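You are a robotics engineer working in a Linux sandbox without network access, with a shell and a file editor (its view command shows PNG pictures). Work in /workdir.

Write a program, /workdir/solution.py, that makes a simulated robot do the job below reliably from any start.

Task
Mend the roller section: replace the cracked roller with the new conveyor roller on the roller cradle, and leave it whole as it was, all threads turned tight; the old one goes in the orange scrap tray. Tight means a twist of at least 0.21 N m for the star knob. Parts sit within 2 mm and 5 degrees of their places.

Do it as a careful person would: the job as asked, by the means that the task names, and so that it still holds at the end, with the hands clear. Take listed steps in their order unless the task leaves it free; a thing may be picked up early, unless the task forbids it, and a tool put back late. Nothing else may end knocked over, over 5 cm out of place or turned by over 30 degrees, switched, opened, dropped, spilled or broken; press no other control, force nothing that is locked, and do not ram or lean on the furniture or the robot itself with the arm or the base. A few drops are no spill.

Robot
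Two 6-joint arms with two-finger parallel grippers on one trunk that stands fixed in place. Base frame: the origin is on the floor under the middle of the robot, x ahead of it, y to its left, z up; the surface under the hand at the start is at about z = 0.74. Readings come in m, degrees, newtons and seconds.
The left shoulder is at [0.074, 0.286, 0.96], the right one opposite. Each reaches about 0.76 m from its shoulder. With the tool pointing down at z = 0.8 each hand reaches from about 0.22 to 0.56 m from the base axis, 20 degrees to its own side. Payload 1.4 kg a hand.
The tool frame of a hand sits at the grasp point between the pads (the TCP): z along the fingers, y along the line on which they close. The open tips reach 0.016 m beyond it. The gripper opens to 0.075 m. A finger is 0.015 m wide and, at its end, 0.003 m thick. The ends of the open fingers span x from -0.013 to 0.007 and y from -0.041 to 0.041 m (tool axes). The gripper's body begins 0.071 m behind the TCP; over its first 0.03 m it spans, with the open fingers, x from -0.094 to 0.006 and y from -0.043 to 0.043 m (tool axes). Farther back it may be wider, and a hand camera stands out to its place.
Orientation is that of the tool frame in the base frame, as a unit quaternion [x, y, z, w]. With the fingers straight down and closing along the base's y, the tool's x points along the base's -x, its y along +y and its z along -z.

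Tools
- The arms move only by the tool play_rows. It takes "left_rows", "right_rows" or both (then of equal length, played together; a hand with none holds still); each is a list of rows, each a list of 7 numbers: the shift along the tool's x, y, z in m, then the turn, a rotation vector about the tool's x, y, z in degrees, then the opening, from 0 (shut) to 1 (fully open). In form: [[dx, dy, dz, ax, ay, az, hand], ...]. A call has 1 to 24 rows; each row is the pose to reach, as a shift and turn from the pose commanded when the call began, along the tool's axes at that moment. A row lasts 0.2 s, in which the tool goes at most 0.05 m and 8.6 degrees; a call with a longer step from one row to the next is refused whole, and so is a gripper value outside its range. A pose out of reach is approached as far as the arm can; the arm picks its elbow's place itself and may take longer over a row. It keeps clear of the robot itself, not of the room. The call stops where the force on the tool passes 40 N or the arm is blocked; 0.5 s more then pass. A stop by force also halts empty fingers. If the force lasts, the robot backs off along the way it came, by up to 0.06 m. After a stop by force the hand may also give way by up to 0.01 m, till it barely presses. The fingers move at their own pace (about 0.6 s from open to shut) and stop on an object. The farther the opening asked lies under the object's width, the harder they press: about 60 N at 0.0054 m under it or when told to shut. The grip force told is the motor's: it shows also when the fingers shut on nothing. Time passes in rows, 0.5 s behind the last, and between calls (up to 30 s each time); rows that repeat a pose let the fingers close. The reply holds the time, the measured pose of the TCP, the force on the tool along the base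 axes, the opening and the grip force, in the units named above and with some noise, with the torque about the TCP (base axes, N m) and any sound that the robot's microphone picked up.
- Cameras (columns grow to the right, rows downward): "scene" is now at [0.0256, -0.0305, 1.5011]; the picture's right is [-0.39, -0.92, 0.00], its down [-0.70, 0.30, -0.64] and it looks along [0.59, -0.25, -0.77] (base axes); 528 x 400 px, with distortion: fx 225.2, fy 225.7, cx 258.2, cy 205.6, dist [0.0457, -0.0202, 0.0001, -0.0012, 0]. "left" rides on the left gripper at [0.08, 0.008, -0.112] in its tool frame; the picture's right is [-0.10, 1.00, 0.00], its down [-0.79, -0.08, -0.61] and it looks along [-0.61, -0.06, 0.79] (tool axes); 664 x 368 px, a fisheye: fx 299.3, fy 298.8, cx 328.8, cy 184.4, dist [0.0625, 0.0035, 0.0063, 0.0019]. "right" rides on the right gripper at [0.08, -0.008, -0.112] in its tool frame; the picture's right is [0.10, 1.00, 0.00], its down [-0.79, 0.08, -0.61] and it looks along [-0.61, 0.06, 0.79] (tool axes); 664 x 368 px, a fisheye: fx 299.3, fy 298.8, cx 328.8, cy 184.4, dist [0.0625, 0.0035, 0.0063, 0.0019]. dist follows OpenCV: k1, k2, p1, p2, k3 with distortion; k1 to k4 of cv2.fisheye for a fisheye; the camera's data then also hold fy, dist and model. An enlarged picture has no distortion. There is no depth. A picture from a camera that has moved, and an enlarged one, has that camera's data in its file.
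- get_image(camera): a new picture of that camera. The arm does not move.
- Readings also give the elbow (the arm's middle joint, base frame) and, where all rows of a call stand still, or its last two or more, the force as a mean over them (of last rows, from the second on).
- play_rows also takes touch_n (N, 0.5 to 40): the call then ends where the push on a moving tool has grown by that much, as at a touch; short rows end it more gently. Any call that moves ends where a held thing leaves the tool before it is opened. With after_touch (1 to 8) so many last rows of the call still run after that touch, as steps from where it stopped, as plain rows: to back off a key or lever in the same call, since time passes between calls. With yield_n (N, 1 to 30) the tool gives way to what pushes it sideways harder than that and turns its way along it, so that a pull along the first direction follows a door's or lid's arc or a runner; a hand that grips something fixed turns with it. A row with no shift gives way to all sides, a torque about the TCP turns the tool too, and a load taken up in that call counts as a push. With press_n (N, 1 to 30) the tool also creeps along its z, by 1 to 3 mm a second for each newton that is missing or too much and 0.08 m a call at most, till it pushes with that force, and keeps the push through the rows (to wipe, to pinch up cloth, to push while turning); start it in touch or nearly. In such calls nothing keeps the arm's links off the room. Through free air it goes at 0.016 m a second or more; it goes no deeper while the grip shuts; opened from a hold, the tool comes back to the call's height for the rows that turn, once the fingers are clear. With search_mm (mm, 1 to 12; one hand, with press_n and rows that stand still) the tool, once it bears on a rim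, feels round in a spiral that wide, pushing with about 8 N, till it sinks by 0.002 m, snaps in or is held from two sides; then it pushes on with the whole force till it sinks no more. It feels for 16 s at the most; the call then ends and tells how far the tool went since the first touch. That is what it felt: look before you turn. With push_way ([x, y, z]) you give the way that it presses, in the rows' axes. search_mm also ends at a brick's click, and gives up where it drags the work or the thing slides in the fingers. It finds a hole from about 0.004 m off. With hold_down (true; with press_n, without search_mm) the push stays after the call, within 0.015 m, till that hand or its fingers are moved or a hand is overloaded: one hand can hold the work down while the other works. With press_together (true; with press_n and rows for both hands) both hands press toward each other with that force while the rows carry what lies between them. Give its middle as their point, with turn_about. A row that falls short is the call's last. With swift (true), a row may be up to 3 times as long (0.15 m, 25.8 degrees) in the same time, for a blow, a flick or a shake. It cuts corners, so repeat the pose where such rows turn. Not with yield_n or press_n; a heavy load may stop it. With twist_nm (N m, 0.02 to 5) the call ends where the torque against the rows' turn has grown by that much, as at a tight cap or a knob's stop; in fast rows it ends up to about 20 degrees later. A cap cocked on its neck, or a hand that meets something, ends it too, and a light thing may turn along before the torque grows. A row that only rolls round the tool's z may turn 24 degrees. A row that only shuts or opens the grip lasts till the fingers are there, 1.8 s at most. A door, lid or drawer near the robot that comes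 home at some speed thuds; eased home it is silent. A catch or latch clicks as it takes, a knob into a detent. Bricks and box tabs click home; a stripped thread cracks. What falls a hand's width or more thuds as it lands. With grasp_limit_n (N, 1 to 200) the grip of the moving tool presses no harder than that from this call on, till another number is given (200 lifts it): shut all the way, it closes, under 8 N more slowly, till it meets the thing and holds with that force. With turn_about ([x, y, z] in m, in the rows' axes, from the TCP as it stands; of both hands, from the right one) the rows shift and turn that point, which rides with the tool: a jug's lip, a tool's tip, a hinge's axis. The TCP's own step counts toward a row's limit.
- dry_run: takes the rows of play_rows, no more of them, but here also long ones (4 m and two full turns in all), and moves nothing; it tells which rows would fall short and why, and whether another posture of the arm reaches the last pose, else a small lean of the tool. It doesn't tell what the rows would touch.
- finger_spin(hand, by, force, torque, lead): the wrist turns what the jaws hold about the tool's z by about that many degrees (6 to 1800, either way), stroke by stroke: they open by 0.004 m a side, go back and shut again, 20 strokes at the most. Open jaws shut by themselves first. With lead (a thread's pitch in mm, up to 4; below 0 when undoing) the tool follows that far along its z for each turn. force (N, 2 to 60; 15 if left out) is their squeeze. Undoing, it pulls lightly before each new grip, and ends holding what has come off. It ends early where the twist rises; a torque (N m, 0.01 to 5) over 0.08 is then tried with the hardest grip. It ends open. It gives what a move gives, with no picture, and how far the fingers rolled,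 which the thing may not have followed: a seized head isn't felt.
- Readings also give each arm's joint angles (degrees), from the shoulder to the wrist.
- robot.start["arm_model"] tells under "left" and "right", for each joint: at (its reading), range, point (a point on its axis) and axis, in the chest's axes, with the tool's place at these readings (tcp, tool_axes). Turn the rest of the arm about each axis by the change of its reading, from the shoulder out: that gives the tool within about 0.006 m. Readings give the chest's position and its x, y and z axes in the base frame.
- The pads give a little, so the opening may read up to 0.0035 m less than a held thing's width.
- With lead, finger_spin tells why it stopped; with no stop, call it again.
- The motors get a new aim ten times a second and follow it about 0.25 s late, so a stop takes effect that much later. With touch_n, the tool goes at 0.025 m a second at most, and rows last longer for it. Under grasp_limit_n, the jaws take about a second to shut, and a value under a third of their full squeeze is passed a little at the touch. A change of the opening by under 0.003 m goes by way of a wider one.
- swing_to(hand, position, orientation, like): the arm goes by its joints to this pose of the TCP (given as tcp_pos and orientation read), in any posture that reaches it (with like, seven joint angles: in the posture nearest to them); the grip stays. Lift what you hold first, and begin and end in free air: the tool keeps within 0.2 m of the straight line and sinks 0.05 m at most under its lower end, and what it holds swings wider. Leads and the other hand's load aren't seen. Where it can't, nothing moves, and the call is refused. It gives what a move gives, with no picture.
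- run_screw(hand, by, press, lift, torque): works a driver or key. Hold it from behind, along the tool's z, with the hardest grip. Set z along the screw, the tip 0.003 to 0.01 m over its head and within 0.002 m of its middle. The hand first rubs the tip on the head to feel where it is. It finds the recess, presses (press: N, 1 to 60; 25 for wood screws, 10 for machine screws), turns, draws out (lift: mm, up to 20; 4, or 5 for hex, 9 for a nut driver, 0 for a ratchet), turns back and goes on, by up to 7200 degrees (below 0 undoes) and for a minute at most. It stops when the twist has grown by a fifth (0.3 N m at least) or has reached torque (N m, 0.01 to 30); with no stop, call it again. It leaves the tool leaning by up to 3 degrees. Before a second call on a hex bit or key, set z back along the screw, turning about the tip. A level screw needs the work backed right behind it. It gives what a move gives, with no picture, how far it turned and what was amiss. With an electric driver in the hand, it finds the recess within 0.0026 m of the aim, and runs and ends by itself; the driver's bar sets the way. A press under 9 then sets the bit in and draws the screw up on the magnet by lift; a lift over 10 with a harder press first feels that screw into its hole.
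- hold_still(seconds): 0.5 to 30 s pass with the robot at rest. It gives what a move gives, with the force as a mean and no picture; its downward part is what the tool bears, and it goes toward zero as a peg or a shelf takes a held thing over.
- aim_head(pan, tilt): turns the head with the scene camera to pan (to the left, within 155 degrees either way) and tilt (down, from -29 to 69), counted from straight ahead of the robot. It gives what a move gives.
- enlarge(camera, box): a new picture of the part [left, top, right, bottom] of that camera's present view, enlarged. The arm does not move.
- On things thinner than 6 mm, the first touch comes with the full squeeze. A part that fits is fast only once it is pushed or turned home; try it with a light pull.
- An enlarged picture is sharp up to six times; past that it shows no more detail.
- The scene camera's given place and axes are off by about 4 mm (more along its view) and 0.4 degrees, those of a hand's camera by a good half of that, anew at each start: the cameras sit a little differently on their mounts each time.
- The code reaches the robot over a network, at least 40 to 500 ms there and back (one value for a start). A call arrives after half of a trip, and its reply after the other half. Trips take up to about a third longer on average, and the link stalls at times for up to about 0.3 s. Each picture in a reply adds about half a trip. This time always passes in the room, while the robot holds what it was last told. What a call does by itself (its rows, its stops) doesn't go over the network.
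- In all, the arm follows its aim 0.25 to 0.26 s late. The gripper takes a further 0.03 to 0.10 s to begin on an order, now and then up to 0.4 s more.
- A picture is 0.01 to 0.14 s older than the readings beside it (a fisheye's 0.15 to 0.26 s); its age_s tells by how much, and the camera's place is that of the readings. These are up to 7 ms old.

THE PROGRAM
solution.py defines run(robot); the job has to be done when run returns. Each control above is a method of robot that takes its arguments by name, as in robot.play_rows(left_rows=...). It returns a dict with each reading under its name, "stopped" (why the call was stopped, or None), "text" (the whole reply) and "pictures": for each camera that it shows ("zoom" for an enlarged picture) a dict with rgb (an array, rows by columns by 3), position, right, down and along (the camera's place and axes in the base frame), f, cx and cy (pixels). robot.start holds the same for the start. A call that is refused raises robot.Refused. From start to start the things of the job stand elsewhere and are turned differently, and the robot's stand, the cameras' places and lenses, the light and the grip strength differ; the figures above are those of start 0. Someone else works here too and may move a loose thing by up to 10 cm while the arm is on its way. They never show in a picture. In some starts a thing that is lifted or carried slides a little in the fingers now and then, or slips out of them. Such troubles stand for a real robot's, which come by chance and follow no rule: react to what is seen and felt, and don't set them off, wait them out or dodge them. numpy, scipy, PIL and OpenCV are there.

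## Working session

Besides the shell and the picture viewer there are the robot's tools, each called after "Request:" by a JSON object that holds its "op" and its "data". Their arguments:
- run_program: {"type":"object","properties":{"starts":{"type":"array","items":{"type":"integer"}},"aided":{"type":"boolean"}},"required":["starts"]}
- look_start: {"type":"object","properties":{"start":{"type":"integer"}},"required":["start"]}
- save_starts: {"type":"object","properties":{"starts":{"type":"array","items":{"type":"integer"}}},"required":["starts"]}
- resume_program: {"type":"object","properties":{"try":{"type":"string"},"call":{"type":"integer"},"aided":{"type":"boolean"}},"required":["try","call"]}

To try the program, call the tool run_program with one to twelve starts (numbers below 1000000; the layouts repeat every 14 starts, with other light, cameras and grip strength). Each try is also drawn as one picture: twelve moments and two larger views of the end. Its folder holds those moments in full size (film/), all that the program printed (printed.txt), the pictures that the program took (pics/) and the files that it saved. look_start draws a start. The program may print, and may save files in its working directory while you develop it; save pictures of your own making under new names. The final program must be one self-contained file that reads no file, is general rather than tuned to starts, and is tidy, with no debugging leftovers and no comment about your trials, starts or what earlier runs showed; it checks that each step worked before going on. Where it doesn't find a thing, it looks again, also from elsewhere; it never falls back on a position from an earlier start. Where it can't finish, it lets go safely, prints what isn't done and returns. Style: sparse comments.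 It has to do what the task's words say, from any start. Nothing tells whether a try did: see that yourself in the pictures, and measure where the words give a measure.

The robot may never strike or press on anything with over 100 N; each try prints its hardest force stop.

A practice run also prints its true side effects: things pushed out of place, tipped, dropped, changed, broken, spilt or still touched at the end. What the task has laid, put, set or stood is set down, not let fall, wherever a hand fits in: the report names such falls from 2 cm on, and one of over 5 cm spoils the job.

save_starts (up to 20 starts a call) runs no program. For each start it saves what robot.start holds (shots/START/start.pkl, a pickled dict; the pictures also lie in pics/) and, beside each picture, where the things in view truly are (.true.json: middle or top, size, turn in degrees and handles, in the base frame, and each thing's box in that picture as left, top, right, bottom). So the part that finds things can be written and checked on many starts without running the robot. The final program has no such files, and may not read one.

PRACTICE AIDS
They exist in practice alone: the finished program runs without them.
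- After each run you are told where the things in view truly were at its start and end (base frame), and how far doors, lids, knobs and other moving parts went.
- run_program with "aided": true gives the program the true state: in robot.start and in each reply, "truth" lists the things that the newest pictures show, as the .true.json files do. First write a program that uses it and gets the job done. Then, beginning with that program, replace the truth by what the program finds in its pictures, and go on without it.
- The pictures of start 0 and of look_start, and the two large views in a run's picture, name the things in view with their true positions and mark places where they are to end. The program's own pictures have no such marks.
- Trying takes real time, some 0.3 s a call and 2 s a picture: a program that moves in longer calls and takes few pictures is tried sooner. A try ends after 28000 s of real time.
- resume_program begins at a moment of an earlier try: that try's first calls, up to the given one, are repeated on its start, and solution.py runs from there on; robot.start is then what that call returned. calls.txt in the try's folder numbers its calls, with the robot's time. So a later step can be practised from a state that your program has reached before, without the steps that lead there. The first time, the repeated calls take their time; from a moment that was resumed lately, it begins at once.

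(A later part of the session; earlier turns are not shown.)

```bash
cd /workdir && sed -n 620,1200p solution.py
```

```text
            self.command, base = self.command @ steps[-1], base @ steps[-1]
            short = "out of reach" in reply["text"]
            pull = 1 if short or reply["stopped"] else 0 if self.touching else 0.2
            self.command = nudge(self.command, pull * diff(self.read, self.command))
            if self.part and self.opening < self.part.width - 0.006:
                part, self.part = self.part, None
                part.pose, part.fallen = level(self.pose @ self.seat, False), True
                raise Trouble(f"the {part.name} slipped out of the fingers")
            if reply["stopped"]:
                if "touch_n" in options or "twist_nm" in options:
                    return reply["stopped"]
                raise Trouble(f"the {self.side} arm {reply['stopped']}")
            if short and norm(diff(aims[-1], self.read)[:3]) > 0.03:
                raise Trouble(f"the {self.side} arm fell short of its goal")

    def follow(self, poses, **options):
        q, aims = self.q, []
        for pose in poses:
            q = self.joints(pose, q)
            if q is None or self.chain.slack(q) < 0.5:
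                raise Trouble(f"the {self.side} arm cannot reach {pose[:3, 3].round(2)}")
            aims.append(self.chain.forward(q)[0])
        return self.play(aims, **options)

    def commanded(self):
        return self.pose @ inv(self.read) @ self.command

    def move(self, goal, step=0.02, turn_step=6, **options):
        start = self.commanded()
        d = diff(goal, start)
        n = int(max(norm(d[:3]) / step, norm(d[3:]) / DEG / turn_step)) + 1
        poses = [nudge(start, d * i / n) for i in range(1, n + 1)] + [goal]
        return self.follow(poses, **options)

    def shift(self, by, **options):
        return self.move(frame(by) @ self.commanded(), **options)

    def settle(self, goal, within=0.001):
        """Works off the lag of the joints by the readings; only in free air."""
        for _ in range(3):
            if self.off(goal) < within:
                return
            self.command = nudge(self.command, 0.3 * diff(self.read, self.command))
            self.move(goal)

    def creep(self, start, way, arrived, step=0.0025):
        """Edges on from start, working off the lag across the way; False where it stalls."""
        self.touching, stalls = True, 0
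        for i in range(1, 20):
            before = self.pose[:3, 3] @ way
            self.follow([frame(way * step * i) @ start] * 2)
            if arrived():
                return True
            stalls = stalls + 1 if i * step > 0.006 and self.pose[:3, 3] @ way < before + 0.3 * step else 0
            if stalls == 2:
                break
            lag, along = diff(self.read, self.command), self.section[:3, :3] @ way
            lag[:3] -= along * (lag[:3] @ along)
            self.command = nudge(self.command, 0.5 * lag)
        return False

    def off(self, goal):
        d = diff(goal, self.pose)
        return max(norm(d[:3]), 0.08 * norm(d[3:]))

    def route(self, *goals):
        """The joint angles of a way through the goals, or None."""
        stops = [self.chain.solve(self.command, self.q)[0]] + [self.joints(goal) for goal in goals]
        if any(q is None for q in stops):
            return None
        way = []
        for a, b in zip(stops, stops[1:]):
            coarse = [self.chain.forward(q)[0] for q in np.linspace(a, b, 13)]
            d = np.array([diff(A, B) for A, B in zip(coarse, coarse[1:])])
            n = 12 * max(norm(d[:, :3], axis=1).max() / 0.035, norm(d[:, 3:], axis=1).max() / DEG / 7.5)
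            way += list(np.linspace(a, b, int(n) + 2)[1:])
        return way + way[-1:]

    def drive(self, way):
        if way is None:
            raise Trouble(f"the {self.side} arm has no way to its goal")
        self.play([self.chain.forward(q)[0] for q in way])

    def open(self, width):
        self.part, self.width = None, width
        self.play([self.command])
        self.touching = False

    def shut(self, force):
        self.width, self.touching = 0, True
        self.play([self.command], grasp_limit_n=force)

    def grasp(self, part, pose, force):
        self.shut(force)
        if abs(self.opening - part.width) > 0.005:
            self.open(part.width + 0.015)
            part.fallen = True
            raise Trouble(f"the {self.side} hand missed the {part.name}")
        T = inv(self.pose) @ pose
        z = unit(T[:3, 2] * [1, 0, 1])
        y = Y if part.long else unit(np.cross(z, T[:3, 0]))
        on_its_side = part.bar and self.opening > part.width + 0.0003
        self.part = part
        self.seat = frame(T[:3, 3] * [1, 0, 1], np.c_[np.cross(y, z), y, z]) @ turn(X, -90 * on_its_side)

    def picture(self, box=None):
        if box:
            view = View(self.robot.enlarge(camera=self.side, box=box)["pictures"]["zoom"])
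        else:
            view = View(self.robot.get_image(camera=self.side)["pictures"][self.side])
        self.read = view.given @ inv(self.given_mount)
        self.q = self.chain.solve(self.read, self.q)[0]
        view.pose = self.pose @ self.mount
        return view

    def look(self, box=None):
        view = self.picture(box)
        for points in gripper_solids(self.opening):
            view.hide(apply(self.pose, points))
        return view

    def calibrate(self):
        """Finds how the camera sits relative to the fingers."""
        pairs = []
        for width in (OPEN, 0.03):
            self.open(width)
            pairs.append((self.picture(CLOSE_UP), finger_edges(self.opening)))
        M = inv(self.given_mount)
        _, shift = best_shift(pairs[0][0], [M], pairs[0][1], 30, 2)
        match = Match(pairs, frame((*shift * M[2, 3], 0)) @ M, spread(4, 0.15))
        if match.share > 0.55:
            self.mount = inv(match.M)
        return match.share > 0.55

    def sight(self, view, model):
        """Corrects the readings by a view of the section; tells whether that worked."""
        pose = self.pose
        J = np.array([diff(self.corrected(self.q, 1e-5 * e), pose) for e in np.eye(18)]).T / 1e-5
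        expected = J @ self.cov @ J.T
        doubt = np.sqrt(np.trace(expected[3:, 3:])) / DEG
        turns = np.arange(-6, 7, 3) if doubt > 1.5 else [0]
        M, shift = best_shift(view, [turn(Z, a) @ inv(view.pose) for a in turns], model,
                              48 if doubt > 1.5 else 15)
        M = frame(R=rot([-shift[1], shift[0], 0])) @ M
        match = Match([(view, model)], M, spread(15, 4), 10 if doubt > 1.5 else 6)
        if match.share < 0.5 or match.count < 90:
            return False
        seen = inv(match.M) @ inv(self.mount)
        lever = np.eye(6)
        lever[:3, 3:] = np.cross(np.eye(3), seen[:3, 3]).T
        noise = lever @ match.cov @ lever.T + spread(0.1, 0.06)
        news, total = diff(seen, pose), expected + noise
        if news @ inv(total) @ news > 60 and (match.share < 0.65 or match.count < 150):
            return False
        gain = self.cov @ J.T @ inv(total)
        self.errors, self.cov = self.errors + gain @ news, self.cov - gain @ J @ self.cov
        view.pose = self.pose @ self.mount
        return True

    def inspect(self, view):
        """Measures how the held part sits in the fingers, where the view shows that."""
        part, camera = self.part, inv(self.mount)
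        axes = np.kron(np.eye(2), self.seat[:3, :3].T)
        give = axes @ spread([3, 0.4, 3], [0.5, 4, 0.5 if part.long else 10]) @ axes.T
        match = Match([(view, part.edges)], camera @ self.seat, give, 6)
        if match.share < 0.85:
            poses = [camera @ nudge(self.seat, np.r_[0.003 * x, 0, 0.003 * z, Y * a * DEG]) @ turn(Z, b)
                     for x in range(-5, 6) for z in range(-3, 4) for a in range(-21, 22, 7)
                     for b in ((0,) if part.long else (0, 30))]
            other = Match([(view, part.edges)], best_shift(view, poses, part.edges, 0)[0], give, 6)
            if other.share > max(0.7, match.share + 0.1) and other.count > 1.1 * match.count:
                match = other
        if match.share > 0.5:
            change = diff(self.mount @ match.M, self.seat)
            within_noise = norm(change[:3]) < 0.0025 and norm(change[3:]) < 2 * DEG
            self.seat = nudge(self.seat, change * (0.4 if within_noise else 1))


# The bench

def candidates(part, view, middle, radius, count):
    """Level poses round middle at which the view shows a patch like the part."""
    reach = radius + part.half[0] + 0.04
    plan = Plan(view, middle[2], middle[:2] - reach, middle[:2] + reach, 0.002 if radius < 0.2 else 0.004)
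    colour = np.clip(plan.logs @ part.colour, 0, 0.6)
    near = norm(plan.points - middle, axis=-1) < radius
    half = np.minimum(part.half[:2], [0.05 if part.half[0] < 0.07 else 1, 1])
    yaws = np.arange(0, 180, 1 + 0.4 // part.half[0]) if part.long else [0]
    found = plan.peaks(lambda yaw: plan.bar(colour, half, yaw, 0.8 * part.half[2]) * near,
                       yaws, count, part.half[0] + 0.02)
    return [T for score, T in found if score > max(0.08, 0.5 * found[0][0])]


def attitudes(part, T, eye):
    """Groups of poses in which a part may lie that the eye sees at T."""
    spins = [turn(Z, a) for a in ((-8, -4, 0, 4, 8) if part.long else (0, 15, 30, 45))]
    if not part.fallen:
        return [[frame(Z * z) @ T @ spin for spin in spins for z in (-0.006, 0, 0.006)]]
    ray = unit(T[:3, 3] - eye)
    places = [eye + ray * (z - eye[2]) / ray[2] for z in TABLE + part.half[2] + np.arange(0, 0.085, 0.012)]
    if part.long:
        flat, *pitched = ([level(frame(R=np.c_[T[:3, 0] + ray * k, Y, Z])) @ spin for k in ks for spin in spins]
                          for ks in ((0,), (0.2, 0.4, 0.6), (-0.2, -0.4, -0.6)))
        resting = [flat, [R @ turn(X, 90) for R in flat]] if part.bar else [flat]
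    else:
        pitched = []
        resting = [spins, [turn(X, 180) @ spin for spin in spins],
                   [turn(Z, a) @ turn(Y, 90) @ turn(Z, 30) for a in range(0, 360, 20)]]
    groups = [(group, where) for group in resting for where in (places[:1], places[1:])]
    groups += [(group, places) for group in pitched]
    return [[frame(place) @ R for place in where for R in group] for group, where in groups]


def fit_part(part, view, T, before=None):
    """The match of a part that lies at about T; with no end in sight, it keeps its place lengthwise."""
    matches = []
    tilt = 1.5 if not part.fallen else 10 if part.long else 3
    for poses in attitudes(part, T, view.pose[:3, 3]):
        M, shift = best_shift(view, [inv(view.pose) @ P for P in poses], part.edges, 24, 2)
        match = Match([(view, part.edges)], frame(R=rot([-shift[1], shift[0], 0])) @ M,
                      spread([8, 8, 5], [tilt, tilt, 8]), 5)
        whole = match.count / len(part.edges(inv(match.M)[:3, 3]))
        match.merit = (match.share + 0.5 * whole) * (match.share > 0.55 and whole > 0.25)
        match.pose = view.pose @ match.M
        if match.merit and part.bar and before is not None and match.cov[0, 0] > 0.002 ** 2:
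            match.pose = match.pose @ frame(X * (inv(match.pose) @ before)[0, 3])
        if match.pose[2, 2] > 0.9 or part.long and not part.bar:
            match.pose = level(match.pose, part.long)
        matches.append(match)
    return max(matches, key=lambda match: match.merit * (1 - min(0.07, 6 * abs(match.pose[2, 3] - TABLE - 0.011))))


class Bench:
    """What the head camera shows."""
    HEAD = [(-20, 58), (10, 55), (-45, 55)]
    LOW, HIGH, CELL = np.array([-0.4, -0.65]), np.array([0.4, 0.65]), 0.004

    def __init__(self, robot):
        self.robot = robot
        self.correction = np.eye(4)
        self.view = self.section = self.cracked = None
        self.parts, self.fields = [], {}
        self.rollers, self.near_rail, self.turned = {}, True, False

    def fittings(self):
        return [RAILS[1], KNOBS[1], *[BODIES[i] for i in self.rollers]]

    def masked(self, view, part):
        """The view without what could be taken for the part."""
        boxes = self.fittings() if part.fallen else WHOLE
        alike = [other for other in self.parts if np.ptp(part.colour) == 0 or other.colour @ part.colour > 1]
        return view.without(*[corners(middle, half, 5) for middle, half in boxes],
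                            *[other.solid(other.pose, 5) for other in alike if other is not part])

    def spot(self, part, view, middle, radius):
        """Where a hand's view shows the part, at most so far from middle, or None."""
        view = self.masked(view, part)
        matches = [] if part.lost else [fit_part(part, view, part.pose, part.pose)]
        if part.lost or matches[0].merit < 1:
            matches += [fit_part(part, view, T) for T in candidates(part, view, middle, radius, 3)]
        best = max(matches, key=lambda match: match.merit, default=None)
        return best.pose if best and best.merit > GOOD_FIT * part.lost else None

    def look(self, pan, tilt):
        self.robot.aim_head(pan=pan, tilt=tilt)
        self.turned = (pan, tilt) != self.HEAD[0]
        self.view = View(self.robot.get_image(camera="scene")["pictures"]["scene"])
        self.view.pose = self.correction @ self.view.given

    def face(self):
        if self.turned:
            self.look(*self.HEAD[0])

    def zoom(self, middle, radius):
        size = np.array(self.view.mask.shape[::-1])
        half = size / size[1] * self.view.focal[0] * radius / norm(middle - self.view.pose[:3, 3])
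        half = np.maximum(half, size / 12)
        at = np.clip(self.view.project(middle), half, size - half)
        box = np.r_[at - half, at + half].astype(int).tolist()
        view = View(self.robot.enlarge(camera="scene", box=box)["pictures"]["zoom"])
        view.pose = self.correction @ view.given
        return view

    def find_section(self):
        model = section_edges({}, True)
        for head in self.HEAD:
            self.look(*head)
            plan = Plan(self.view, BENCH_HEIGHT - TABLE + 0.02, (0.2, -0.6), (0.8, 0.6), 0.004)

            def rails(yaw):
                across, along = plan.axes(0.19, yaw)
                off = abs(across - RAIL_X)
                on = (off < 0.008) & (along < 0.15)
                beside = (abs(off - 0.029) < 0.011) & (along < 0.15)
                beyond = (off < 0.012) & (abs(along - 0.169) < 0.011)
                return plan.mean(plan.light, 1.0 * on)[0] - plan.mean(plan.light, 1.0 * (beside | beyond))[0]

            for _, T in plan.peaks(rails, np.arange(-45, 46, 3)):
                view = self.zoom(T[:3, 3], 0.18)
                poses = [inv(view.pose) @ T @ lying(0, 0, z - 0.02, a)
                         for a in range(-2, 3) for z in (-0.02, 0, 0.02)]
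                M, shift = best_shift(view, poses, model, 24, 2)
                match = Match([(view, model)], frame((*shift * M[2, 3], 0)) @ M, spread(20, [0.4, 0.4, 3]), 6)
                if match.share > 0.75:
                    return self.take_section(view, match)
        raise Trouble("the roller section is not in sight")

    def take_section(self, view, match):
        seen = view.given @ match.M
        self.section, self.correction = level(seen, False), inv(seen)
        for v in (view, self.view):
            v.pose = self.correction @ v.given
        tops = np.array([apply(slot_pose(i), corners((0, 0, 0.011), (0.03, 0.004, 0), 5)) for i in range(6)])
        colours = np.median(np.log(view.sample(view.project(tops)) + 4), axis=1)
        odd = (np.median(colours, axis=0) - colours) @ BLUE
        if odd.max() < 0.3:
            raise Trouble("no cracked roller is in sight")
        self.cracked = int(odd.argmax())
        self.rollers = {i: TAN if i == self.cracked else BLUE for i in range(6)}

    def find(self, part):
        """Searches round the part's last place, then the whole bench; tells whether it is in sight."""
        areas = [((0, 0), 0.6)] if part.pose is None else [(part.pose[:2, 3], 0.18), ((0, 0), 0.6)]
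        self.face()
        for head in self.HEAD:
            if head != self.HEAD[0]:
                self.look(*head)
            for middle, radius in areas:
                found = candidates(part, self.masked(self.view, part), np.r_[middle, TABLE + part.half[2]], radius, 5)
                guesses = [(part.home, GOOD_FIT)] if part.fallen else []
                guesses += [(T, 0) for T in found if self.within_reach(T[:3, 3])]
                best, most = None, 0
                for T, least in guesses:
                    match = fit_part(part, self.masked(self.zoom(T[:3, 3], part.half[0] + 0.03), part), T)
                    if match.merit > max(least, most):
                        best, most = match.pose, match.merit
                    if most > GOOD_FIT:
                        break
                if most:
                    part.seen_at(best)
                    return True
        return False

    def within_reach(self, point):
        return norm(apply(self.section, point) - SHOULDERS, axis=1).min() < 0.75

    def filled(self, tray):
        """Whether something the size of a roller lies in the tray."""
        self.face()
        view = self.zoom(tray.pose[:3, 3], 0.11)
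        inside = apply(tray.pose, corners((0, 0, tray.half[2]), (0.075, 0.045, 0), 24))
        orange = np.log(view.sample(view.project(inside)[None])[0] + 4) @ ORANGE
        return np.mean(orange < 0.5 * np.median(orange)) > 0.06

    def map_clutter(self):
        """Notes where things stand that are none of the known parts, and which are tall."""
        self.face()
        view = self.view.without(*[corners(middle, np.add(half, 0.003)) for middle, half in WHOLE + [FLANGE]],
                                 *[part.solid(part.pose) for part in self.parts])
        plan = Plan(self.view, TABLE, self.LOW, self.HIGH, self.CELL)
        slope = np.hypot(*[cv2.Sobel(plan.logs, -1, *d) / 8 for d in ((1, 0), (0, 1))]).max(-1)
        busy = (slope > 0.05) | (norm(plan.logs - plan.light[..., None], axis=-1) > 0.17) | ~plan.seen
        busy = cv2.morphologyEx(busy.astype(np.uint8), cv2.MORPH_CLOSE, np.ones((3, 3)))
        labels = cv2.connectedComponents(1 - busy, connectivity=4)[1]
        near = (norm(plan.points[..., :2], axis=-1) < 0.3) & (labels > 0)
        low = (labels != np.bincount(labels[near]).argmax()) & (view.sees(view.project(plan.points)) | ~plan.seen)
        low = cv2.morphologyEx(low.astype(np.uint8), cv2.MORPH_OPEN, np.ones((4, 4))) > 0
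        tall = low & (plan.points[..., 0] > -0.2)
        eye = view.pose[:3, 3]
        for z in np.arange(0.02, 0.2, 0.02):
            behind = eye + (plan.points - eye) * (eye[2] - TABLE) / (eye[2] - TABLE - z)
            tall &= low[self.cells(behind)]
        for top, taken in ((TABLE + 0.035, low), (0.5, tall)):
            outside, inside = (cv2.distanceTransform(a.astype(np.uint8), cv2.DIST_L2, 3) for a in (~taken, taken))
            self.fields[top] = (outside - inside) * self.CELL

    def block(self, place):
        """Notes that something low stands at that place."""
        x, y = np.meshgrid(*[np.arange(a, b, self.CELL) for a, b in zip(self.LOW, self.HIGH)])
        top = min(self.fields)
        self.fields[top] = np.minimum(self.fields[top], np.hypot(x - place[0], y - place[1]) - 0.03)

    def cells(self, points):
        i = np.rint((np.clip(points[..., :2], self.LOW, self.HIGH - 2 * self.CELL) - self.LOW) / self.CELL)
        return i[..., 1].astype(int), i[..., 0].astype(int)

    def clearance(self, points, but=None):
        """How far the points keep from everything on the bench but that part."""
        boxes = [*WALLS, FLANGE, *self.fittings(), *([RAILS[0], KNOBS[0]] if self.near_rail else [STUD])]
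        gaps = [np.maximum(field[self.cells(points)], points[:, 2] - top) for top, field in self.fields.items()]
        return min(np.min(gaps), box_distance(points, boxes),
                   box_distance(apply(self.section, points), ROBOT_BOXES),
                   *[part.distance(points) for part in self.parts if part is not but])


# Picking up and setting down

def backed(pose, by):
    return pose @ frame(-Z * by)


def overlooking(pose, by):
    """Backed off from a grip, and leaning less if the camera would look along the bench."""
    return backed(pose @ turn(Y, 28 * (pose[2, 0] < -0.6)), by)


def over_stud(z, yaw):
    return frame((-RAIL_X, 0, z)) @ down(yaw)


def grip_pose(part, T, yaw=0, pitch=0, roll=0, offset=0, short=0):
    """A grip on a part at T, by short less deep than the surface under it allows."""
    tips = apply(down(0, pitch, roll), np.vstack(gripper_solids(part.width + 0.004)[:2]))
    height = (part.gap + short - part.half[2] - tips[:, 2].min()) / np.cos(roll * DEG)
    return T @ turn(Z, yaw) @ turn(X, roll) @ frame((offset, 0, height)) @ down(0, pitch)


def grip_options(part):
    """Grips, each as its cost and the arguments of grip_pose."""
    if part.bar:
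        best_offset = 0.025 * (part.pose[2, 2] < 0.7)
        return [(abs(pitch) / 5 + yaw / 30 + abs(abs(offset) - best_offset) * 300, yaw, pitch, 0, offset)
                for yaw in (0, 180) for pitch in (0, 15, -15, 30) for offset in (0, 0.025, -0.025)]
    if part.long:
        offsets = (-0.005, -0.022, 0.012, 0.028, -0.036) if part.fallen else (-0.005, -0.022, 0.012)
        return [(abs(pitch - PITCH) / 10 + (roll / 8) ** 2 + abs(offset + 0.005) * 50 + short * 500,
                 yaw, pitch, roll, offset, short)
                for yaw in (0, 180) for pitch in (PITCH, 15, 35, 0, -20, 45) for offset in offsets
                for roll in (0, -8, 8, -15, 15, -22, 22, -30, 30) for short in ((0, 0.005) if part.fallen else (0,))]
    top = part.pose[:3, 2]
    if top[2] > 0.7:
        return [(abs(yaw) / 60 + lean / 4, yaw, lean, 0, -lean * 0.00013)
                for yaw in range(-150, 151, 30) for lean in (0, 20, 35)]
    # A knob that is not upright is gripped leaning, to be laid down leaning the other way.
    toward = np.arctan2(top[1], top[0]) / DEG
    yaws = range(-180, 180, 30) if top[2] < -0.7 else [toward]
    return [(8 * (lean == 0), yaw + flip, lean, 0, -lean * 0.00013)
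            for yaw in yaws for flip, most in zip((0, 180), LEANS) for lean in (most, 0)]


class Handler:
    HAND_OVER = (-0.15, 0.22)
    OUTLOOKS = [(-0.25, -0.05), (-0.08, -0.3), (0.02, -0.1), (-0.2, 0.3), (-0.02, 0.25)]

    def __init__(self, robot):
        self.hands = self.right, self.left = Hand(robot, "right"), Hand(robot, "left")
        self.bench = Bench(robot)

    def gate(self, hand):
        """The pose by which a hand leaves the bench and comes back to it."""
        return inv(hand.section) @ frame((0.31, 0.38 * hand.sign, 0.96)) @ down(20 * hand.sign)

    def park(self, hand):
        if not hand.parked:
            if self.bench.fields:
                self.travel(hand, self.gate(hand))
            hand.drive(hand.route(inv(hand.section) @ frame((0.12, 0.6 * hand.sign, 0.98)) @ down(75 * hand.sign)))
            hand.parked = True

    def travel(self, hand, goal):
        """Goes to the goal by the first way that keeps clear of everything."""
        if hand.parked:
            hand.parked = False
            hand.drive(hand.route(self.gate(hand)))
        start = hand.pose
        points = hand_points(hand.opening)
        if hand.part:
            points = np.vstack([points, hand.part.solid(hand.seat, 9)])
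        ways = [[goal]]
        for z in (0.03, 0.07, 0.12):
            ends = hand.raised(start, z), hand.raised(goal, z)
            inner = nudge(ends[0], diff(ends[1], ends[0]) * [0.5, 0.5, 0.5, 0, 0, 0])
            inner = frame(inner[:3, 3] - 0.06 * X) @ down(0, 15)
            ways += [[*ends, goal], [ends[0], inner, ends[1], goal]]
        best, most = None, -np.inf
        for way in filter(None, (hand.route(*goals) for goals in ways)):
            swept = [apply(hand.corrected(q), points) for q in way]
            gaps = np.array([min(self.bench.clearance(p), p[:, 2].min() - TABLE) for p in swept])
            merit = -np.sum(np.minimum(gaps - 0.015, 0) ** 2) ** 0.5
            if merit > most + 0.003:
                best, most = way, merit
            if merit > -0.003:
                break
        hand.drive(best)

    def sight(self, hand, view=None):
        view = view or hand.look()
        rest = view.without(hand.part.solid(hand.held, 5)) if hand.part else view
        seen = hand.sight(rest, section_edges(self.bench.rollers, self.bench.near_rail))
        view.pose = rest.pose
        return seen

    def align(self, hand, goal, within=0.0008):
        """Brings the hand to goal(), which is taken anew after each picture."""
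        for _ in range(4):
            hand.settle(goal(), within)
            view = hand.look()
            if hand.part:
                hand.inspect(view)
            seen = self.sight(hand, view)
            if seen and norm(diff(goal(), hand.pose)[:3]) < 2 * within:
                return hand.settle(goal(), within)
            if not seen:
                hand.shift((0.004, -0.004, 0.004))
        if not seen:
            raise Trouble(f"the {hand.side} camera does not make out the work")

    def use(self, hand):
        """Clears the bench for a hand; the first time, learns its errors from views of the section."""
        self.park(self.hands[hand is self.right])
        if hand.awake:
            return
        if hand is self.right:
            poses = [frame((-0.1, -0.04, 0.12)) @ down(0), over_stud(0.08, 60), over_stud(0.07, 120),
                     over_stud(0.08, -30), over_stud(0.07, -90)]
        else:
            poses = [frame((-0.1, 0.15, 0.12)) @ down(-65, 15), frame((-0.11, 0.12, 0.1)) @ down(-30, 20),
                     frame((-0.08, 0.14, 0.09)) @ down(10, 20)]
        calibrated = False
        for pose in filter(lambda pose: hand.slack(pose) > 5, poses):
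            self.travel(hand, pose)
            calibrated = calibrated or hand.calibrate()
            hand.awake |= calibrated and self.sight(hand)
        if not hand.awake:
            raise Trouble(f"the {hand.side} camera does not make out the section")

    def grips(self, hand, part):
        """The cost and pose of the best grip on a part that the arm can reach and look along."""
        points = hand_points(part.width + 0.012)
        sightline = np.linspace(hand.mount[:3, 3] - Z * LOOK, np.zeros(3), 20)
        best = (np.inf, None)
        for cost, *angles in sorted(grip_options(part)):
            if cost >= best[0]:
                break
            pose = grip_pose(part, part.stance(), *angles)
            stages = pose, frame(Z * 0.025) @ pose, backed(pose, HOVER), backed(pose, 0.025)
            swept = np.vstack([apply(P, points) for P in stages])
            gap = min(self.bench.clearance(swept, part), swept[:, 2].min() - TABLE + 0.016)
            cost += (max(0, 0.015 - gap) / 0.006) ** 2 + 30 * max(0, 0.001 - gap) / 0.003
            cost += 10 * sum(norm(diff(pose, P) * np.repeat([1, 0.06], 3)) < 0.015 for P in part.failed_grips)
            cost += 20 * (box_distance(apply(hand.section @ pose, sightline), ROBOT_BOXES) < 0.01)
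            if cost < best[0] and (slack := hand.slack(pose)) > 4:
                slack = min(slack, *map(hand.slack, stages[1:3]))
                cost += (max(0, 20 - slack) / 8) ** 2
                if slack > 4 and cost < best[0]:
                    best = (cost, pose)
        return best

    def plan_grip(self, hand, part):
        pose = self.grips(hand, part)[1]
        if pose is None:
            raise Trouble(f"the {part.name} is out of reach of the {hand.side} arm")
        return pose

    def see(self, hand, part, radius):
        """Finds the part anew in the hand's picture; tells how far that moved it."""
        view = hand.look()
        self.sight(hand, view)
        if hand.part:
            view.hide(hand.part.solid(hand.held, 5))
        pose = self.bench.spot(part, view, part.pose[:3, 3], radius)
        if pose is None:
            raise Trouble(f"the {part.name} is not where it was")
        before = part.stance()
        part.seen_at(pose)
        change = diff(part.stance(), before)
        return norm(change[:3]) + part.half[0] * norm(change[3:])

    def sits(self, hand, part):
        """Whether a picture shows the part in its place in the section."""
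        pose = part.home
        for shift in (Z * 0.05, X * -0.02, Y * 0.02):
            hand.shift(shift, step=0.015)
            view = hand.look()
            self.sight(hand, view)
            match = max((Match([(view, part.edges)], inv(view.pose) @ pose @ turn(Z, a), spread(3, [1, 3, 5]), 6)
                         for a in ([0] if part.long else range(0, 60, 15))), key=lambda match: match.count)
            off = inv(pose) @ view.pose @ match.M
            if match.share > 0.45 and norm(off[:3, 3]) < 0.005 and (not part.long or off[0, 0] > np.cos(3 * DEG)):
                return True
        return False
```

```bash
cd /workdir && sed -n 1200,1760p solution.py
```

```text
        return False

    def locate(self, part):
        """Searches with the hands' cameras for a part that the head did not find."""
        if not part.lost:
            return
        for x, y in self.OUTLOOKS:
            hand = self.hands[y > 0]
            self.use(hand)
            self.travel(hand, hand.raised(frame((x, y, 0.09)) @ down(0, 15), 0.09))
            view = hand.look()
            self.sight(hand, view)
            pose = self.bench.spot(part, view, np.array([x + 0.05, y, TABLE + part.half[2]]), 0.25)
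            if pose is not None:
                part.seen_at(pose)
                self.bench.parts.append(part)
                return self.bench.map_clutter()
        raise Trouble(f"the {part.name} is not in sight")

    def fetch(self, hand, part):
        """Picks a part up; where it lies badly for that hand, the other brings it over."""
        self.locate(part)
        other = self.hands[hand is self.right]
        cost = self.grips(hand, part)[0]
        if cost > 40 and self.grips(other, part)[0] < cost / 2:
            self.pick(other, part)
            self.set_aside(other, self.HAND_OVER, (0, 30, 60, 90, -30, -60), hand)
        self.pick(hand, part)

    def turn_over(self, giver, taker):
        """Passes a rail that is held on its side to the other hand, which takes it upright."""
        rail = giver.part
        self.travel(giver, inv(giver.section) @ frame((0.38, 0, 0.91)) @ down(0, 0, -45 * giver.sign))
        x, z = giver.held[:3, 0] * np.sign(giver.held[0, 0]), -giver.sign * giver.pose[:3, 1]
        rail.pose, rail.fallen = frame(giver.held[:3, 3], rot(rotvec(np.c_[x, np.cross(z, x), z]))), False
        held_at = apply(inv(rail.pose), giver.pose[:3, 3])[0]
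        grip = frame((held_at - np.copysign(0.06, held_at), 0, 0.01)) @ down()
        taker.width = 0.055
        self.travel(taker, backed(rail.pose @ grip, 0.07))
        view = taker.look()
        for points in gripper_solids(giver.opening):
            view.hide(apply(giver.pose, points), 15)
        match = fit_part(rail, view, rail.pose, rail.pose)
        if match.merit:
            rail.pose = match.pose
        taker.move(rail.pose @ grip, 0.01)
        taker.settle(rail.pose @ grip, 0.002)
        taker.grasp(rail, rail.pose, 60)
        giver.open(0.055)
        giver.move(backed(giver.pose, 0.07))
        self.park(giver)
        taker.touching = False
        taker.inspect(taker.look())

    def drag(self, hand, part):
        """Draws a part away from the near wall, with the fingertips on its top."""
        pose = frame(part.pose[:3, 3] + Z * (part.half[2] + 0.016) - X * 0.002) @ down(90)
        hand.width = 0.002
        self.travel(hand, backed(pose, HOVER))
        hand.move(backed(pose, 0.006), 0.01)
        hand.settle(backed(pose, 0.006))
        hand.touching = True
        for by in (-Z * 0.022, -X * 0.055, Z * 0.06):
            hand.shift(by, step=0.008)
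        part.pose = frame(-X * 0.04) @ part.pose
        hand.open(part.width + 0.03)

    def pick(self, hand, part):
        self.use(hand)
        hand.open(part.width + 0.03)
        pose = self.plan_grip(hand, part)
        views = [overlooking(pose, by) for by in (LOOK, 0.08, HOVER)]
        self.travel(hand, next((view for view in views if hand.slack(view) > 4), backed(pose, HOVER)))
        self.see(hand, part, 0.14)
        for _ in range(4):
            if part.bar and -RAIL_X - 0.03 < part.pose[0, 3] < -RAIL_X and part.pose[2, 3] < -0.02:
                self.drag(hand, part)
            pose = self.plan_grip(hand, part)
            relative = inv(part.stance()) @ pose
            view = overlooking(pose, HOVER)
            self.travel(hand, view if hand.slack(view) > 4 else backed(pose, HOVER))
            if self.see(hand, part, 0.12) < 0.012:
                break
        else:
            raise Trouble(f"the {part.name} does not lie still")
        pose = part.stance() @ relative
        hand.width = part.width + 0.014
        hand.move(backed(pose, 0.025))
        hand.settle(backed(pose, 0.025), 0.0015)
        hand.move(pose, 0.01)
        part.failed_grips.append(pose)
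        if hand.off(pose) > 0.01:
            hand.move(backed(pose, 0.025), 0.01)
            raise Trouble(f"something is in the way to the {part.name}")
        hand.settle(pose, 0.0015)
        hand.grasp(part, part.stance() if part.long else part.pose, 30)
        part.failed_grips.clear()
        self.bench.parts.remove(part)
        uphill = part.pose[:3, 0] * np.clip(0.1 * part.pose[2, 0], -0.03, 0.03)
        lifted = frame(uphill * (part.fallen and part.long)) @ hand.commanded()
        hand.move(hand.raised(lifted, lifted[2, 3] + 0.025), 0.01)
        hand.touching = False
        hand.inspect(hand.look())

    def free_place(self, hand, wish, yaws, taker):
        """A place and heading for the held part on the bench near wish, handy for the taker."""
        part = hand.part
        points = hand_points(part.width + 0.016)
        steps = np.arange(-0.26, 0.261, 0.01)
        places = np.array([(wish[0] + x, wish[1] + y, TABLE + part.half[2]) for x in steps for y in steps])

        def handy(T):
            poses = [grip_pose(part, T, yaw, PITCH * part.long) for yaw in (0, 180)] if taker else []
            return not taker or any(self.bench.clearance(apply(P, points)) > 0.008 and taker.slack(P) > 15
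                                    for P in poses)

        def crowding(points):
            return (max(0, 0.02 - self.bench.clearance(points)) / 0.005) ** 2

        best = (np.inf, None)
        for yaw in yaws:
            origin = hand.holding((0, 0, 0), yaw)
            own = part.solid(origin @ hand.seat, 9)
            body = np.vstack([apply(origin, points), own])
            costs = 30 * norm(places[:, :2] - wish, axis=1) + abs(yaw - yaws[0]) / 30
            for i in np.argsort(costs):
                if costs[i] >= best[0]:
                    break
                if costs[i] + crowding(body[::23] + places[i]) >= best[0]:
                    continue
                cost = costs[i] + crowding(body + places[i])
                for other in self.bench.parts:
                    cost += (max(0, 0.04 - other.distance(own + places[i])) / 0.012) ** 2
                pose = frame(places[i]) @ origin
                if cost < best[0] and hand.slack(pose) > 15 and handy(pose @ hand.seat):
                    best = (cost, (places[i], yaw))
        if best[1] is None:
            raise Trouble(f"there is no room for the {part.name}")
        return best[1]

    def lay(self, hand, pose):
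        """Sets the held part down by touch, lets go and backs off."""
        part = hand.part
        surface = (pose @ hand.seat)[2, 3] - part.half[2]
        lowest = part.solid(pose @ hand.seat)[:, 2].min()
        hand.move(frame(Z * (surface - lowest + 0.008)) @ pose, 0.015)
        hand.touching = True
        hand.shift(-Z * 0.022, step=0.004, touch_n=3)
        if part.solid(hand.held)[:, 2].min() > surface + 0.012:
            self.bench.block(hand.held[:3, 3])
            raise Trouble(f"something is in the way of the {part.name}")
        part.pose, part.fallen = level(hand.held, part.long), hand.held[2, 2] < 0.9 or not part.long and part.fallen
        hand.open(part.width + 0.012)
        self.bench.parts.append(part)
        hand.move(backed(hand.commanded(), HOVER), 0.015)

    def set_aside(self, hand, wish, yaws, taker=None):
        part = hand.part
        place = self.free_place(hand, wish, yaws, taker)
        self.travel(hand, frame(Z * 0.03) @ hand.holding(*place))
        hand.inspect(hand.look())
        self.lay(hand, hand.holding(*place))
        self.see(hand, part, 0.1)


# The job

class Job(Handler):
    STROKE = (-90, 120)
    GRIP_Z = KNOB_Z + 0.011
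    TWIST = 0.42

    def __init__(self, robot):
        super().__init__(robot)
        self.mishaps = Trouble, robot.Refused, ValueError, cv2.error
        roller = (0.06, ROLLER_R, ROLLER_R)
        self.new = Part("new roller", roller, roller_edges(BLUE), BLUE)
        self.old = Part("cracked roller", roller, roller_edges(TAN), TAN)
        self.knob = Part("star knob", (0.016, 0.0155, 0.01), knob_edges, DARK)
        self.rail = Part("guide rail", RAIL_HALF, rail_edges, BRIGHT, 0.005)
        self.tray = Part("scrap tray", (0.085, 0.055, 0.0175), tray_edges, ORANGE)
        self.scrapped = False

    def survey(self):
        for hand in self.hands:
            self.park(hand)
        self.bench.find_section()
        self.left.section = self.right.section = self.bench.section
        self.old.home = self.new.home = slot_pose(self.bench.cracked)
        self.rail.home, self.knob.home = rail_seat(-1), frame((-RAIL_X, 0, KNOB_Z))
        for part in (self.old, self.rail, self.knob):
            part.pose, part.fitted = part.home, True
        self.take_stock()
        self.use(self.left)
        for part in (self.tray, self.new):
            self.locate(part)

    def take_stock(self):
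        """Looks from the head where the loose things are."""
        for hand in self.hands:
            self.park(hand)
        self.bench.look(*Bench.HEAD[0])
        parts = self.tray, self.new, self.old, self.rail, self.knob
        for part in parts:
            if part is self.old and not part.fitted and (self.scrapped or self.bench.filled(self.tray)):
                self.scrapped = True
            elif part.fitted and not part.fallen:
                continue
            elif self.bench.find(part):
                part.fitted = part.at_home()
            else:
                part.lost = not part.fitted
            part.fallen &= not part.fitted
        self.bench.parts = [part for part in parts
                            if not (part.fitted or part.lost or part is self.old and self.scrapped)]
        self.bench.map_clutter()

    def stroke(self, start, end, z, bias, step, **options):
        n = int(np.ceil(abs(end - start) / step))
        poses = [over_stud(z + bias * min(1, i / 3), start + (end - start) * i / n) for i in range(1, n + 1)]
        return self.right.follow(poses + poses[-1:], **options)

    def regrip(self, start, end, z, force, look):
        hand = self.right
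        hand.move(over_stud(z, start))
        hand.open(0.046)
        self.stroke(start, end, z, 0, 22, swift=True)
        self.grip_knob(z, end, force, look)

    def grip_knob(self, z, yaw, force, look):
        if look:
            self.align(self.right, lambda: over_stud(z, yaw), 0.001)
        self.right.settle(over_stud(z, yaw), 0.002)
        self.right.grasp(self.knob, frame((-RAIL_X, 0, z - self.GRIP_Z + KNOB_Z)), force)

    def carry_clear(self, by):
        """Takes a part that has come off straight away from the section."""
        hand = self.right
        hand.touching = False
        hand.shift(-X * by, step=0.03)
        hand.inspect(hand.look())

    def unscrew(self):
        hand, (low, high), z = self.right, self.STROKE, self.GRIP_Z
        hand.width = 0.046
        self.travel(hand, over_stud(0.07, low))
        hand.move(over_stud(z, low), 0.01)
        self.grip_knob(z, low, 60, True)
        for count in range(1, 25):
            before = hand.pose[2, 3]
            self.stroke(low, high, z, 0.01, 15, swift=True)
            if hand.pose[2, 3] > before + 0.0045:
                hand.shift(Z * 0.008, step=0.004)
                if hand.pose[2, 3] > before + 0.011:
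                    self.knob.fitted = False
                    hand.move(over_stud(0.066, high), 0.01)
                    return self.carry_clear(0.07)
            z = min(z + 0.00058, self.GRIP_Z + 0.006)
            self.regrip(high, low, z, 25, count % 4 == 0)
        raise Trouble("the star knob does not come off")

    def lift_rail(self):
        hand, rail = self.right, self.rail
        T = frame((-RAIL_X, 0, max(rail.pose[2, 3], RAIL_HALF[2])), rail.pose[:3, :3])
        pose = grip_pose(rail, T)
        hand.width = 0.034
        self.travel(hand, backed(pose, 0.04))
        self.align(hand, lambda: backed(pose, 0.025), 0.001)
        hand.move(pose, 0.01)
        hand.settle(pose, 0.001)
        hand.grasp(rail, T, 60)
        rail.fitted = self.bench.near_rail = False
        if not hand.creep(hand.holding(T[:3, 3], heading(T)), Z, lambda: hand.held[2, 3] > 0.05, 0.006):
            hand.move(pose, 0.005)
            hand.open(0.034)
            rail.fallen = True
            raise Trouble("the guide rail does not come off")
        self.carry_clear(0.065)

    def tilted(self, angle, out, up=0):
        """The tool's pose for a roller with its near end raised, drawn out along its axis."""
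        pivot = frame(X * 0.054)
        roller = slot_pose(self.bench.cracked) @ pivot @ turn(Y, angle) @ inv(pivot) @ frame(-X * out)
        return frame(Z * up) @ roller @ inv(self.right.seat)

    def draw_out(self, roller):
        hand = self.right
        pose = grip_pose(roller, roller.home, 0, PITCH, 0, -0.005)
        hand.width = 0.04
        self.travel(hand, frame(Z * 0.06) @ pose)
        self.align(hand, lambda: frame(Z * 0.028) @ pose, 0.001)
        hand.move(pose, 0.01)
        hand.settle(pose, 0.001)
        hand.grasp(roller, roller.home, 30)
        roller.fitted = False
        self.bench.rollers.pop(self.bench.cracked, None)
        way = [(3, 0), (6, 0.001), (9, 0.002), (12, 0.003), (12, 0.008), (12, 0.014), (12, 0.02),
               (12, 0.02, 0.01), (12, 0.02, 0.02), (12, 0.02, 0.03)]
        hand.follow([self.tilted(*step) for step in way for _ in range(2)])
        self.carry_clear(0.15)

    def take(self, part):
        """Gets a part into the right hand, from the section or from wherever it lies."""
        if not part.fitted:
            return self.fetch(self.right, part)
        self.use(self.right)
        if part is self.knob:
            self.unscrew()
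        elif part is self.rail:
            self.lift_rail()
        else:
            self.draw_out(part)

    def take_well(self, part, well, put_aside):
        """Takes a part, and grips it anew on the bench till it is held well."""
        for _ in range(6):
            self.take(part)
            if well():
                return
            put_aside()
        raise Trouble(f"the {part.name} does not lie so that it can be fitted")

    def knob_aside(self):
        self.set_aside(self.right, (-0.2, -0.03), (0, 45, -45, 90, -90))

    def rail_aside(self):
        if abs(self.right.seat[1, 2]) > 0.7:
            self.turn_over(self.right, self.left)
            self.set_aside(self.left, (-0.13, 0.12), (-90, -75, -105, 90, -60), self.right)
        else:
            self.set_aside(self.right, (-0.13, 0), (90, 75, 105))

    def take_knob(self):
        self.take_well(self.knob, lambda: self.right.seat[2, 2] < -0.97, self.knob_aside)

    def take_rail(self):
        self.take_well(self.rail, lambda: self.right.seat[2, 2] < -0.8 and abs(self.right.seat[0, 3]) < 0.015,
                       self.rail_aside)

    def take_knob_off(self):
        self.take_knob()
        self.knob_aside()

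    def take_rail_off(self):
        self.take_rail()
        self.rail_aside()

    def take_old_out(self):
        self.take(self.old)
        self.set_aside(self.right, self.HAND_OVER, (0, 30, 60, 90), self.left)

    def scrap_old(self):
        hand = self.left

        def place():
            return apply(self.tray.pose, (0, 0, ROLLER_R - 0.0135)), (heading(self.tray.pose) + 90) % 180 - 90

        if self.scrapped:
            return
        self.locate(self.tray)
        self.fetch(hand, self.old)
        for _ in range(4):
            middle, yaw = place()
            self.travel(hand, lying(*middle + Z * 0.07, yaw) @ frame(-X * 0.075) @ down(0, 15))
            if self.see(hand, self.tray, 0.14) < 0.02:
                self.travel(hand, frame(Z * 0.05) @ hand.holding(*place()))
                if self.see(hand, self.tray, 0.14) < 0.02:
                    break
        else:
            raise Trouble("the scrap tray does not stand still")
        self.lay(hand, hand.holding(*place()))
        self.take_stock()
        if not self.scrapped:
            raise Trouble("the cracked roller is not in the scrap tray")

    def fits_in(self):
        """Whether the fingers keep clear of the section with the roller held as it is."""
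        boxes = [*WALLS, RAILS[1], KNOBS[1], STUD]
        poses = [self.tilted(*step) for step in ((0, 0), (13, 0), (13, 0.02))]
        clear = all(box_distance(apply(pose, hand_points(0.04)), boxes) > 0.005 for pose in poses)
        return clear and inv(self.right.seat)[2, 3] < 0.011 and min(map(self.right.slack, poses)) > 8

    def feel_in(self, start, way, across, arrived):
        """Edges the held part in from start(); where it stalls, tries again a little to the side."""
        hand = self.right
        for i in range(28):
            if i % 14 == 0:
                self.align(hand, start, 0.001)
            elif i % 2 == 0:
                hand.inspect(hand.look())
            pose = frame(np.sqrt(i) * (np.cos(2.4 * i) * across[0] + np.sin(2.4 * i) * across[1])) @ start()
            hand.settle(pose, 0.001)
            went = hand.creep(pose, way, arrived)
            if went:
                return
            hand.move(pose, 0.005)
            hand.touching = False
        raise Trouble(f"the {hand.part.name} does not go into its place")

    def leave(self):
        """Lets go of a part in its place, and checks that it stays there."""
        hand = self.right
        part = hand.part
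        hand.open(part.width + 0.014)
        part.pose = part.home
        part.fitted = self.sits(hand, part)
        part.fallen = not part.fitted
        if part.fallen:
            raise Trouble(f"the {part.name} does not sit in its place")

    def put_new_in(self):
        hand = self.right
        self.take_well(self.new, self.fits_in, lambda: self.set_aside(hand, (-0.15, -0.18), (0, -30, 30)))
        self.travel(hand, self.tilted(13, 0.017, 0.06))
        self.align(hand, lambda: self.tilted(13, 0.017, 0.03), 0.0015)
        hand.move(self.tilted(13, 0.016), 0.01)
        self.feel_in(lambda: self.tilted(13, 0.016, -0.0002), unit(X - 0.1 * Z), (Y * 0.0004, Z * 0.0008),
                     lambda: apply(hand.held, X * 0.06)[0] > 0.0545)
        hand.follow([self.tilted(angle, -0.003) for angle in (12, 11, 10, 9, 8, 6, 4, 2)]
                    + [self.tilted(0, -0.001)] + [self.tilted(0, 0, -0.004)] * 2)
        if hand.held[2, 3] > AXLE_Z + 0.0045 or abs(hand.held[0, 3]) > 0.005:
            way_out = (4, 0), (8, 0), (12, 0), (13, 0.01), (13, 0.02), (13, 0.02)
            hand.follow([self.tilted(*step) for step in way_out])
            raise Trouble("the new roller does not go down into its slots")
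        self.leave()
        self.bench.rollers[self.bench.cracked] = BLUE

    def put_rail_on(self):
        hand = self.right
        self.take_rail()

        def at(z, yaw=0):
            return lying(-RAIL_X, 0, z, 90 + yaw) @ inv(hand.seat)

        self.travel(hand, at(0.06))
        self.feel_in(lambda: at(0.049), -Z, (X * 0.0005, Y * 0.0007), lambda: hand.held[2, 3] < 0.037)
        for yaw in (0, 0.5, -0.5, 1, -1, 1.6, -1.6):
            hand.move(at(0.028, yaw), 0.005)
            if hand.creep(at(0.028, yaw), -Z, lambda: hand.held[2, 3] < 0.013, 0.004):
                break
        else:
            raise Trouble("the guide rail does not go onto its pins")
        hand.shift(-Z * 0.004)
        hand.move(at(RAIL_HALF[2] - 0.002))
        self.leave()
        self.bench.near_rail = True

    def start_knob(self):
        hand, (low, high) = self.right, self.STROKE
        self.take_knob()

        def at(z, yaw=high):
            return hand.holding((-RAIL_X, 0, z), yaw)

        self.travel(hand, at(0.07))
        across = turn(Z, high)[:3, :2].T * [[0.0007], [0.00045]]
        self.feel_in(lambda: at(0.049), -Z, across, lambda: hand.held[2, 3] < 0.0395)
        hand.shut(10)
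        hand.follow([at(0.032, yaw) for yaw in np.linspace(high, low, 28)[1:]])
        self.knob.pose, self.knob.fitted, self.knob.fallen = self.knob.home, True, False

    def put_knob_on(self):
        hand, (low, high), z = self.right, self.STROKE, self.GRIP_Z + 0.005
        if self.knob.fitted:
            self.use(hand)
            hand.width = 0.046
            self.travel(hand, over_stud(0.075, low))
        else:
            self.start_knob()
        for count in range(20):
            self.regrip(low, high, z, 10, count % 4 == 0)
            if self.stroke(high, low, z, -0.005 if count < 3 else -0.002, 8.3, twist_nm=0.12):
                return self.leave()
            z = max(z - 0.00058, self.GRIP_Z)
        raise Trouble("the star knob does not run down its thread")

    def tighten(self, side):
        """Turns a seated knob on in small steps till the twist is well over what is asked."""
        hand, lean = self.right, 30 * (side > 0)

        def at(yaw, up=0):
            back = frame(-X * 0.012 * np.sin(lean * DEG))
            return lying(side * RAIL_X, 0, self.GRIP_Z + up, yaw) @ back @ down(0, lean)

        self.use(hand)
        hand.width = 0.046
        self.travel(hand, at(20, 0.035))
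        self.align(hand, lambda: at(45, 0.025), 0.001)
        for _ in range(4):
            hand.move(at(45), 0.01)
            hand.settle(at(45))
            hand.grasp(self.knob, frame((side * RAIL_X, 0, KNOB_Z)), 60)
            twists = [0, 0]
            for yaw in range(42, -19, -3):
                hand.follow([at(yaw)] * 2)
                twists.append(hand.moment[2])
                if tight := np.mean(twists[-3:]) > self.TWIST:
                    break
            hand.move(at(yaw + 3))
            hand.open(0.046)
            if tight:
                return hand.shift(Z * 0.04)
        raise Trouble("a star knob does not get tight")

    def let_go(self):
        """Frees the hands after a mishap: what they hold is set down on the bench."""
        for hand in sorted(self.hands, key=lambda hand: bool(hand.part)):
            if hand.parked or not self.bench.fields:
                continue
            if not hand.part or hand.part.fitted:
                hand.open(min(OPEN, hand.opening + 0.015))
            hand.move(hand.raised(hand.pose, hand.pose[2, 3] + 0.04), 0.01)
            hand.touching = False
            if hand.part:
                hand.inspect(hand.look())
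                self.set_aside(hand, (-0.17, 0.1 * hand.sign), (0, 90, 45, -45))
            self.park(hand)

    def attempt(self, step):
        for tries in range(6):
            try:
                if tries:
                    self.let_go()
                    if step != self.survey:
                        self.take_stock()
                return step()
            except self.mishaps:
                if tries == 5:
                    raise

    def run(self):
        steps = [("find the section, the new roller and the tray", self.survey),
                 ("take the star knob off", self.take_knob_off),
                 ("take the guide rail off", self.take_rail_off),
                 ("take the cracked roller out", self.take_old_out),
                 ("lay it in the scrap tray", self.scrap_old),
                 ("put the new roller in", self.put_new_in),
                 ("put the guide rail on", self.put_rail_on),
                 ("screw the star knob on", self.put_knob_on),
                 ("tighten it", lambda: self.tighten(-1)),
                 ("tighten the far star knob", lambda: self.tighten(1))]
        for i, (_, step) in enumerate(steps):
            try:
                self.attempt(step)
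            except self.mishaps as trouble:
                print(f"Stopped because {trouble}. Not done:", "; ".join(name for name, _ in steps[i:]))
                break
        for _ in range(3):
            try:
                return self.let_go()
            except self.mishaps as trouble:
                print("The hands are not clear:", trouble)


def run(robot):
    Job(robot).run()
```

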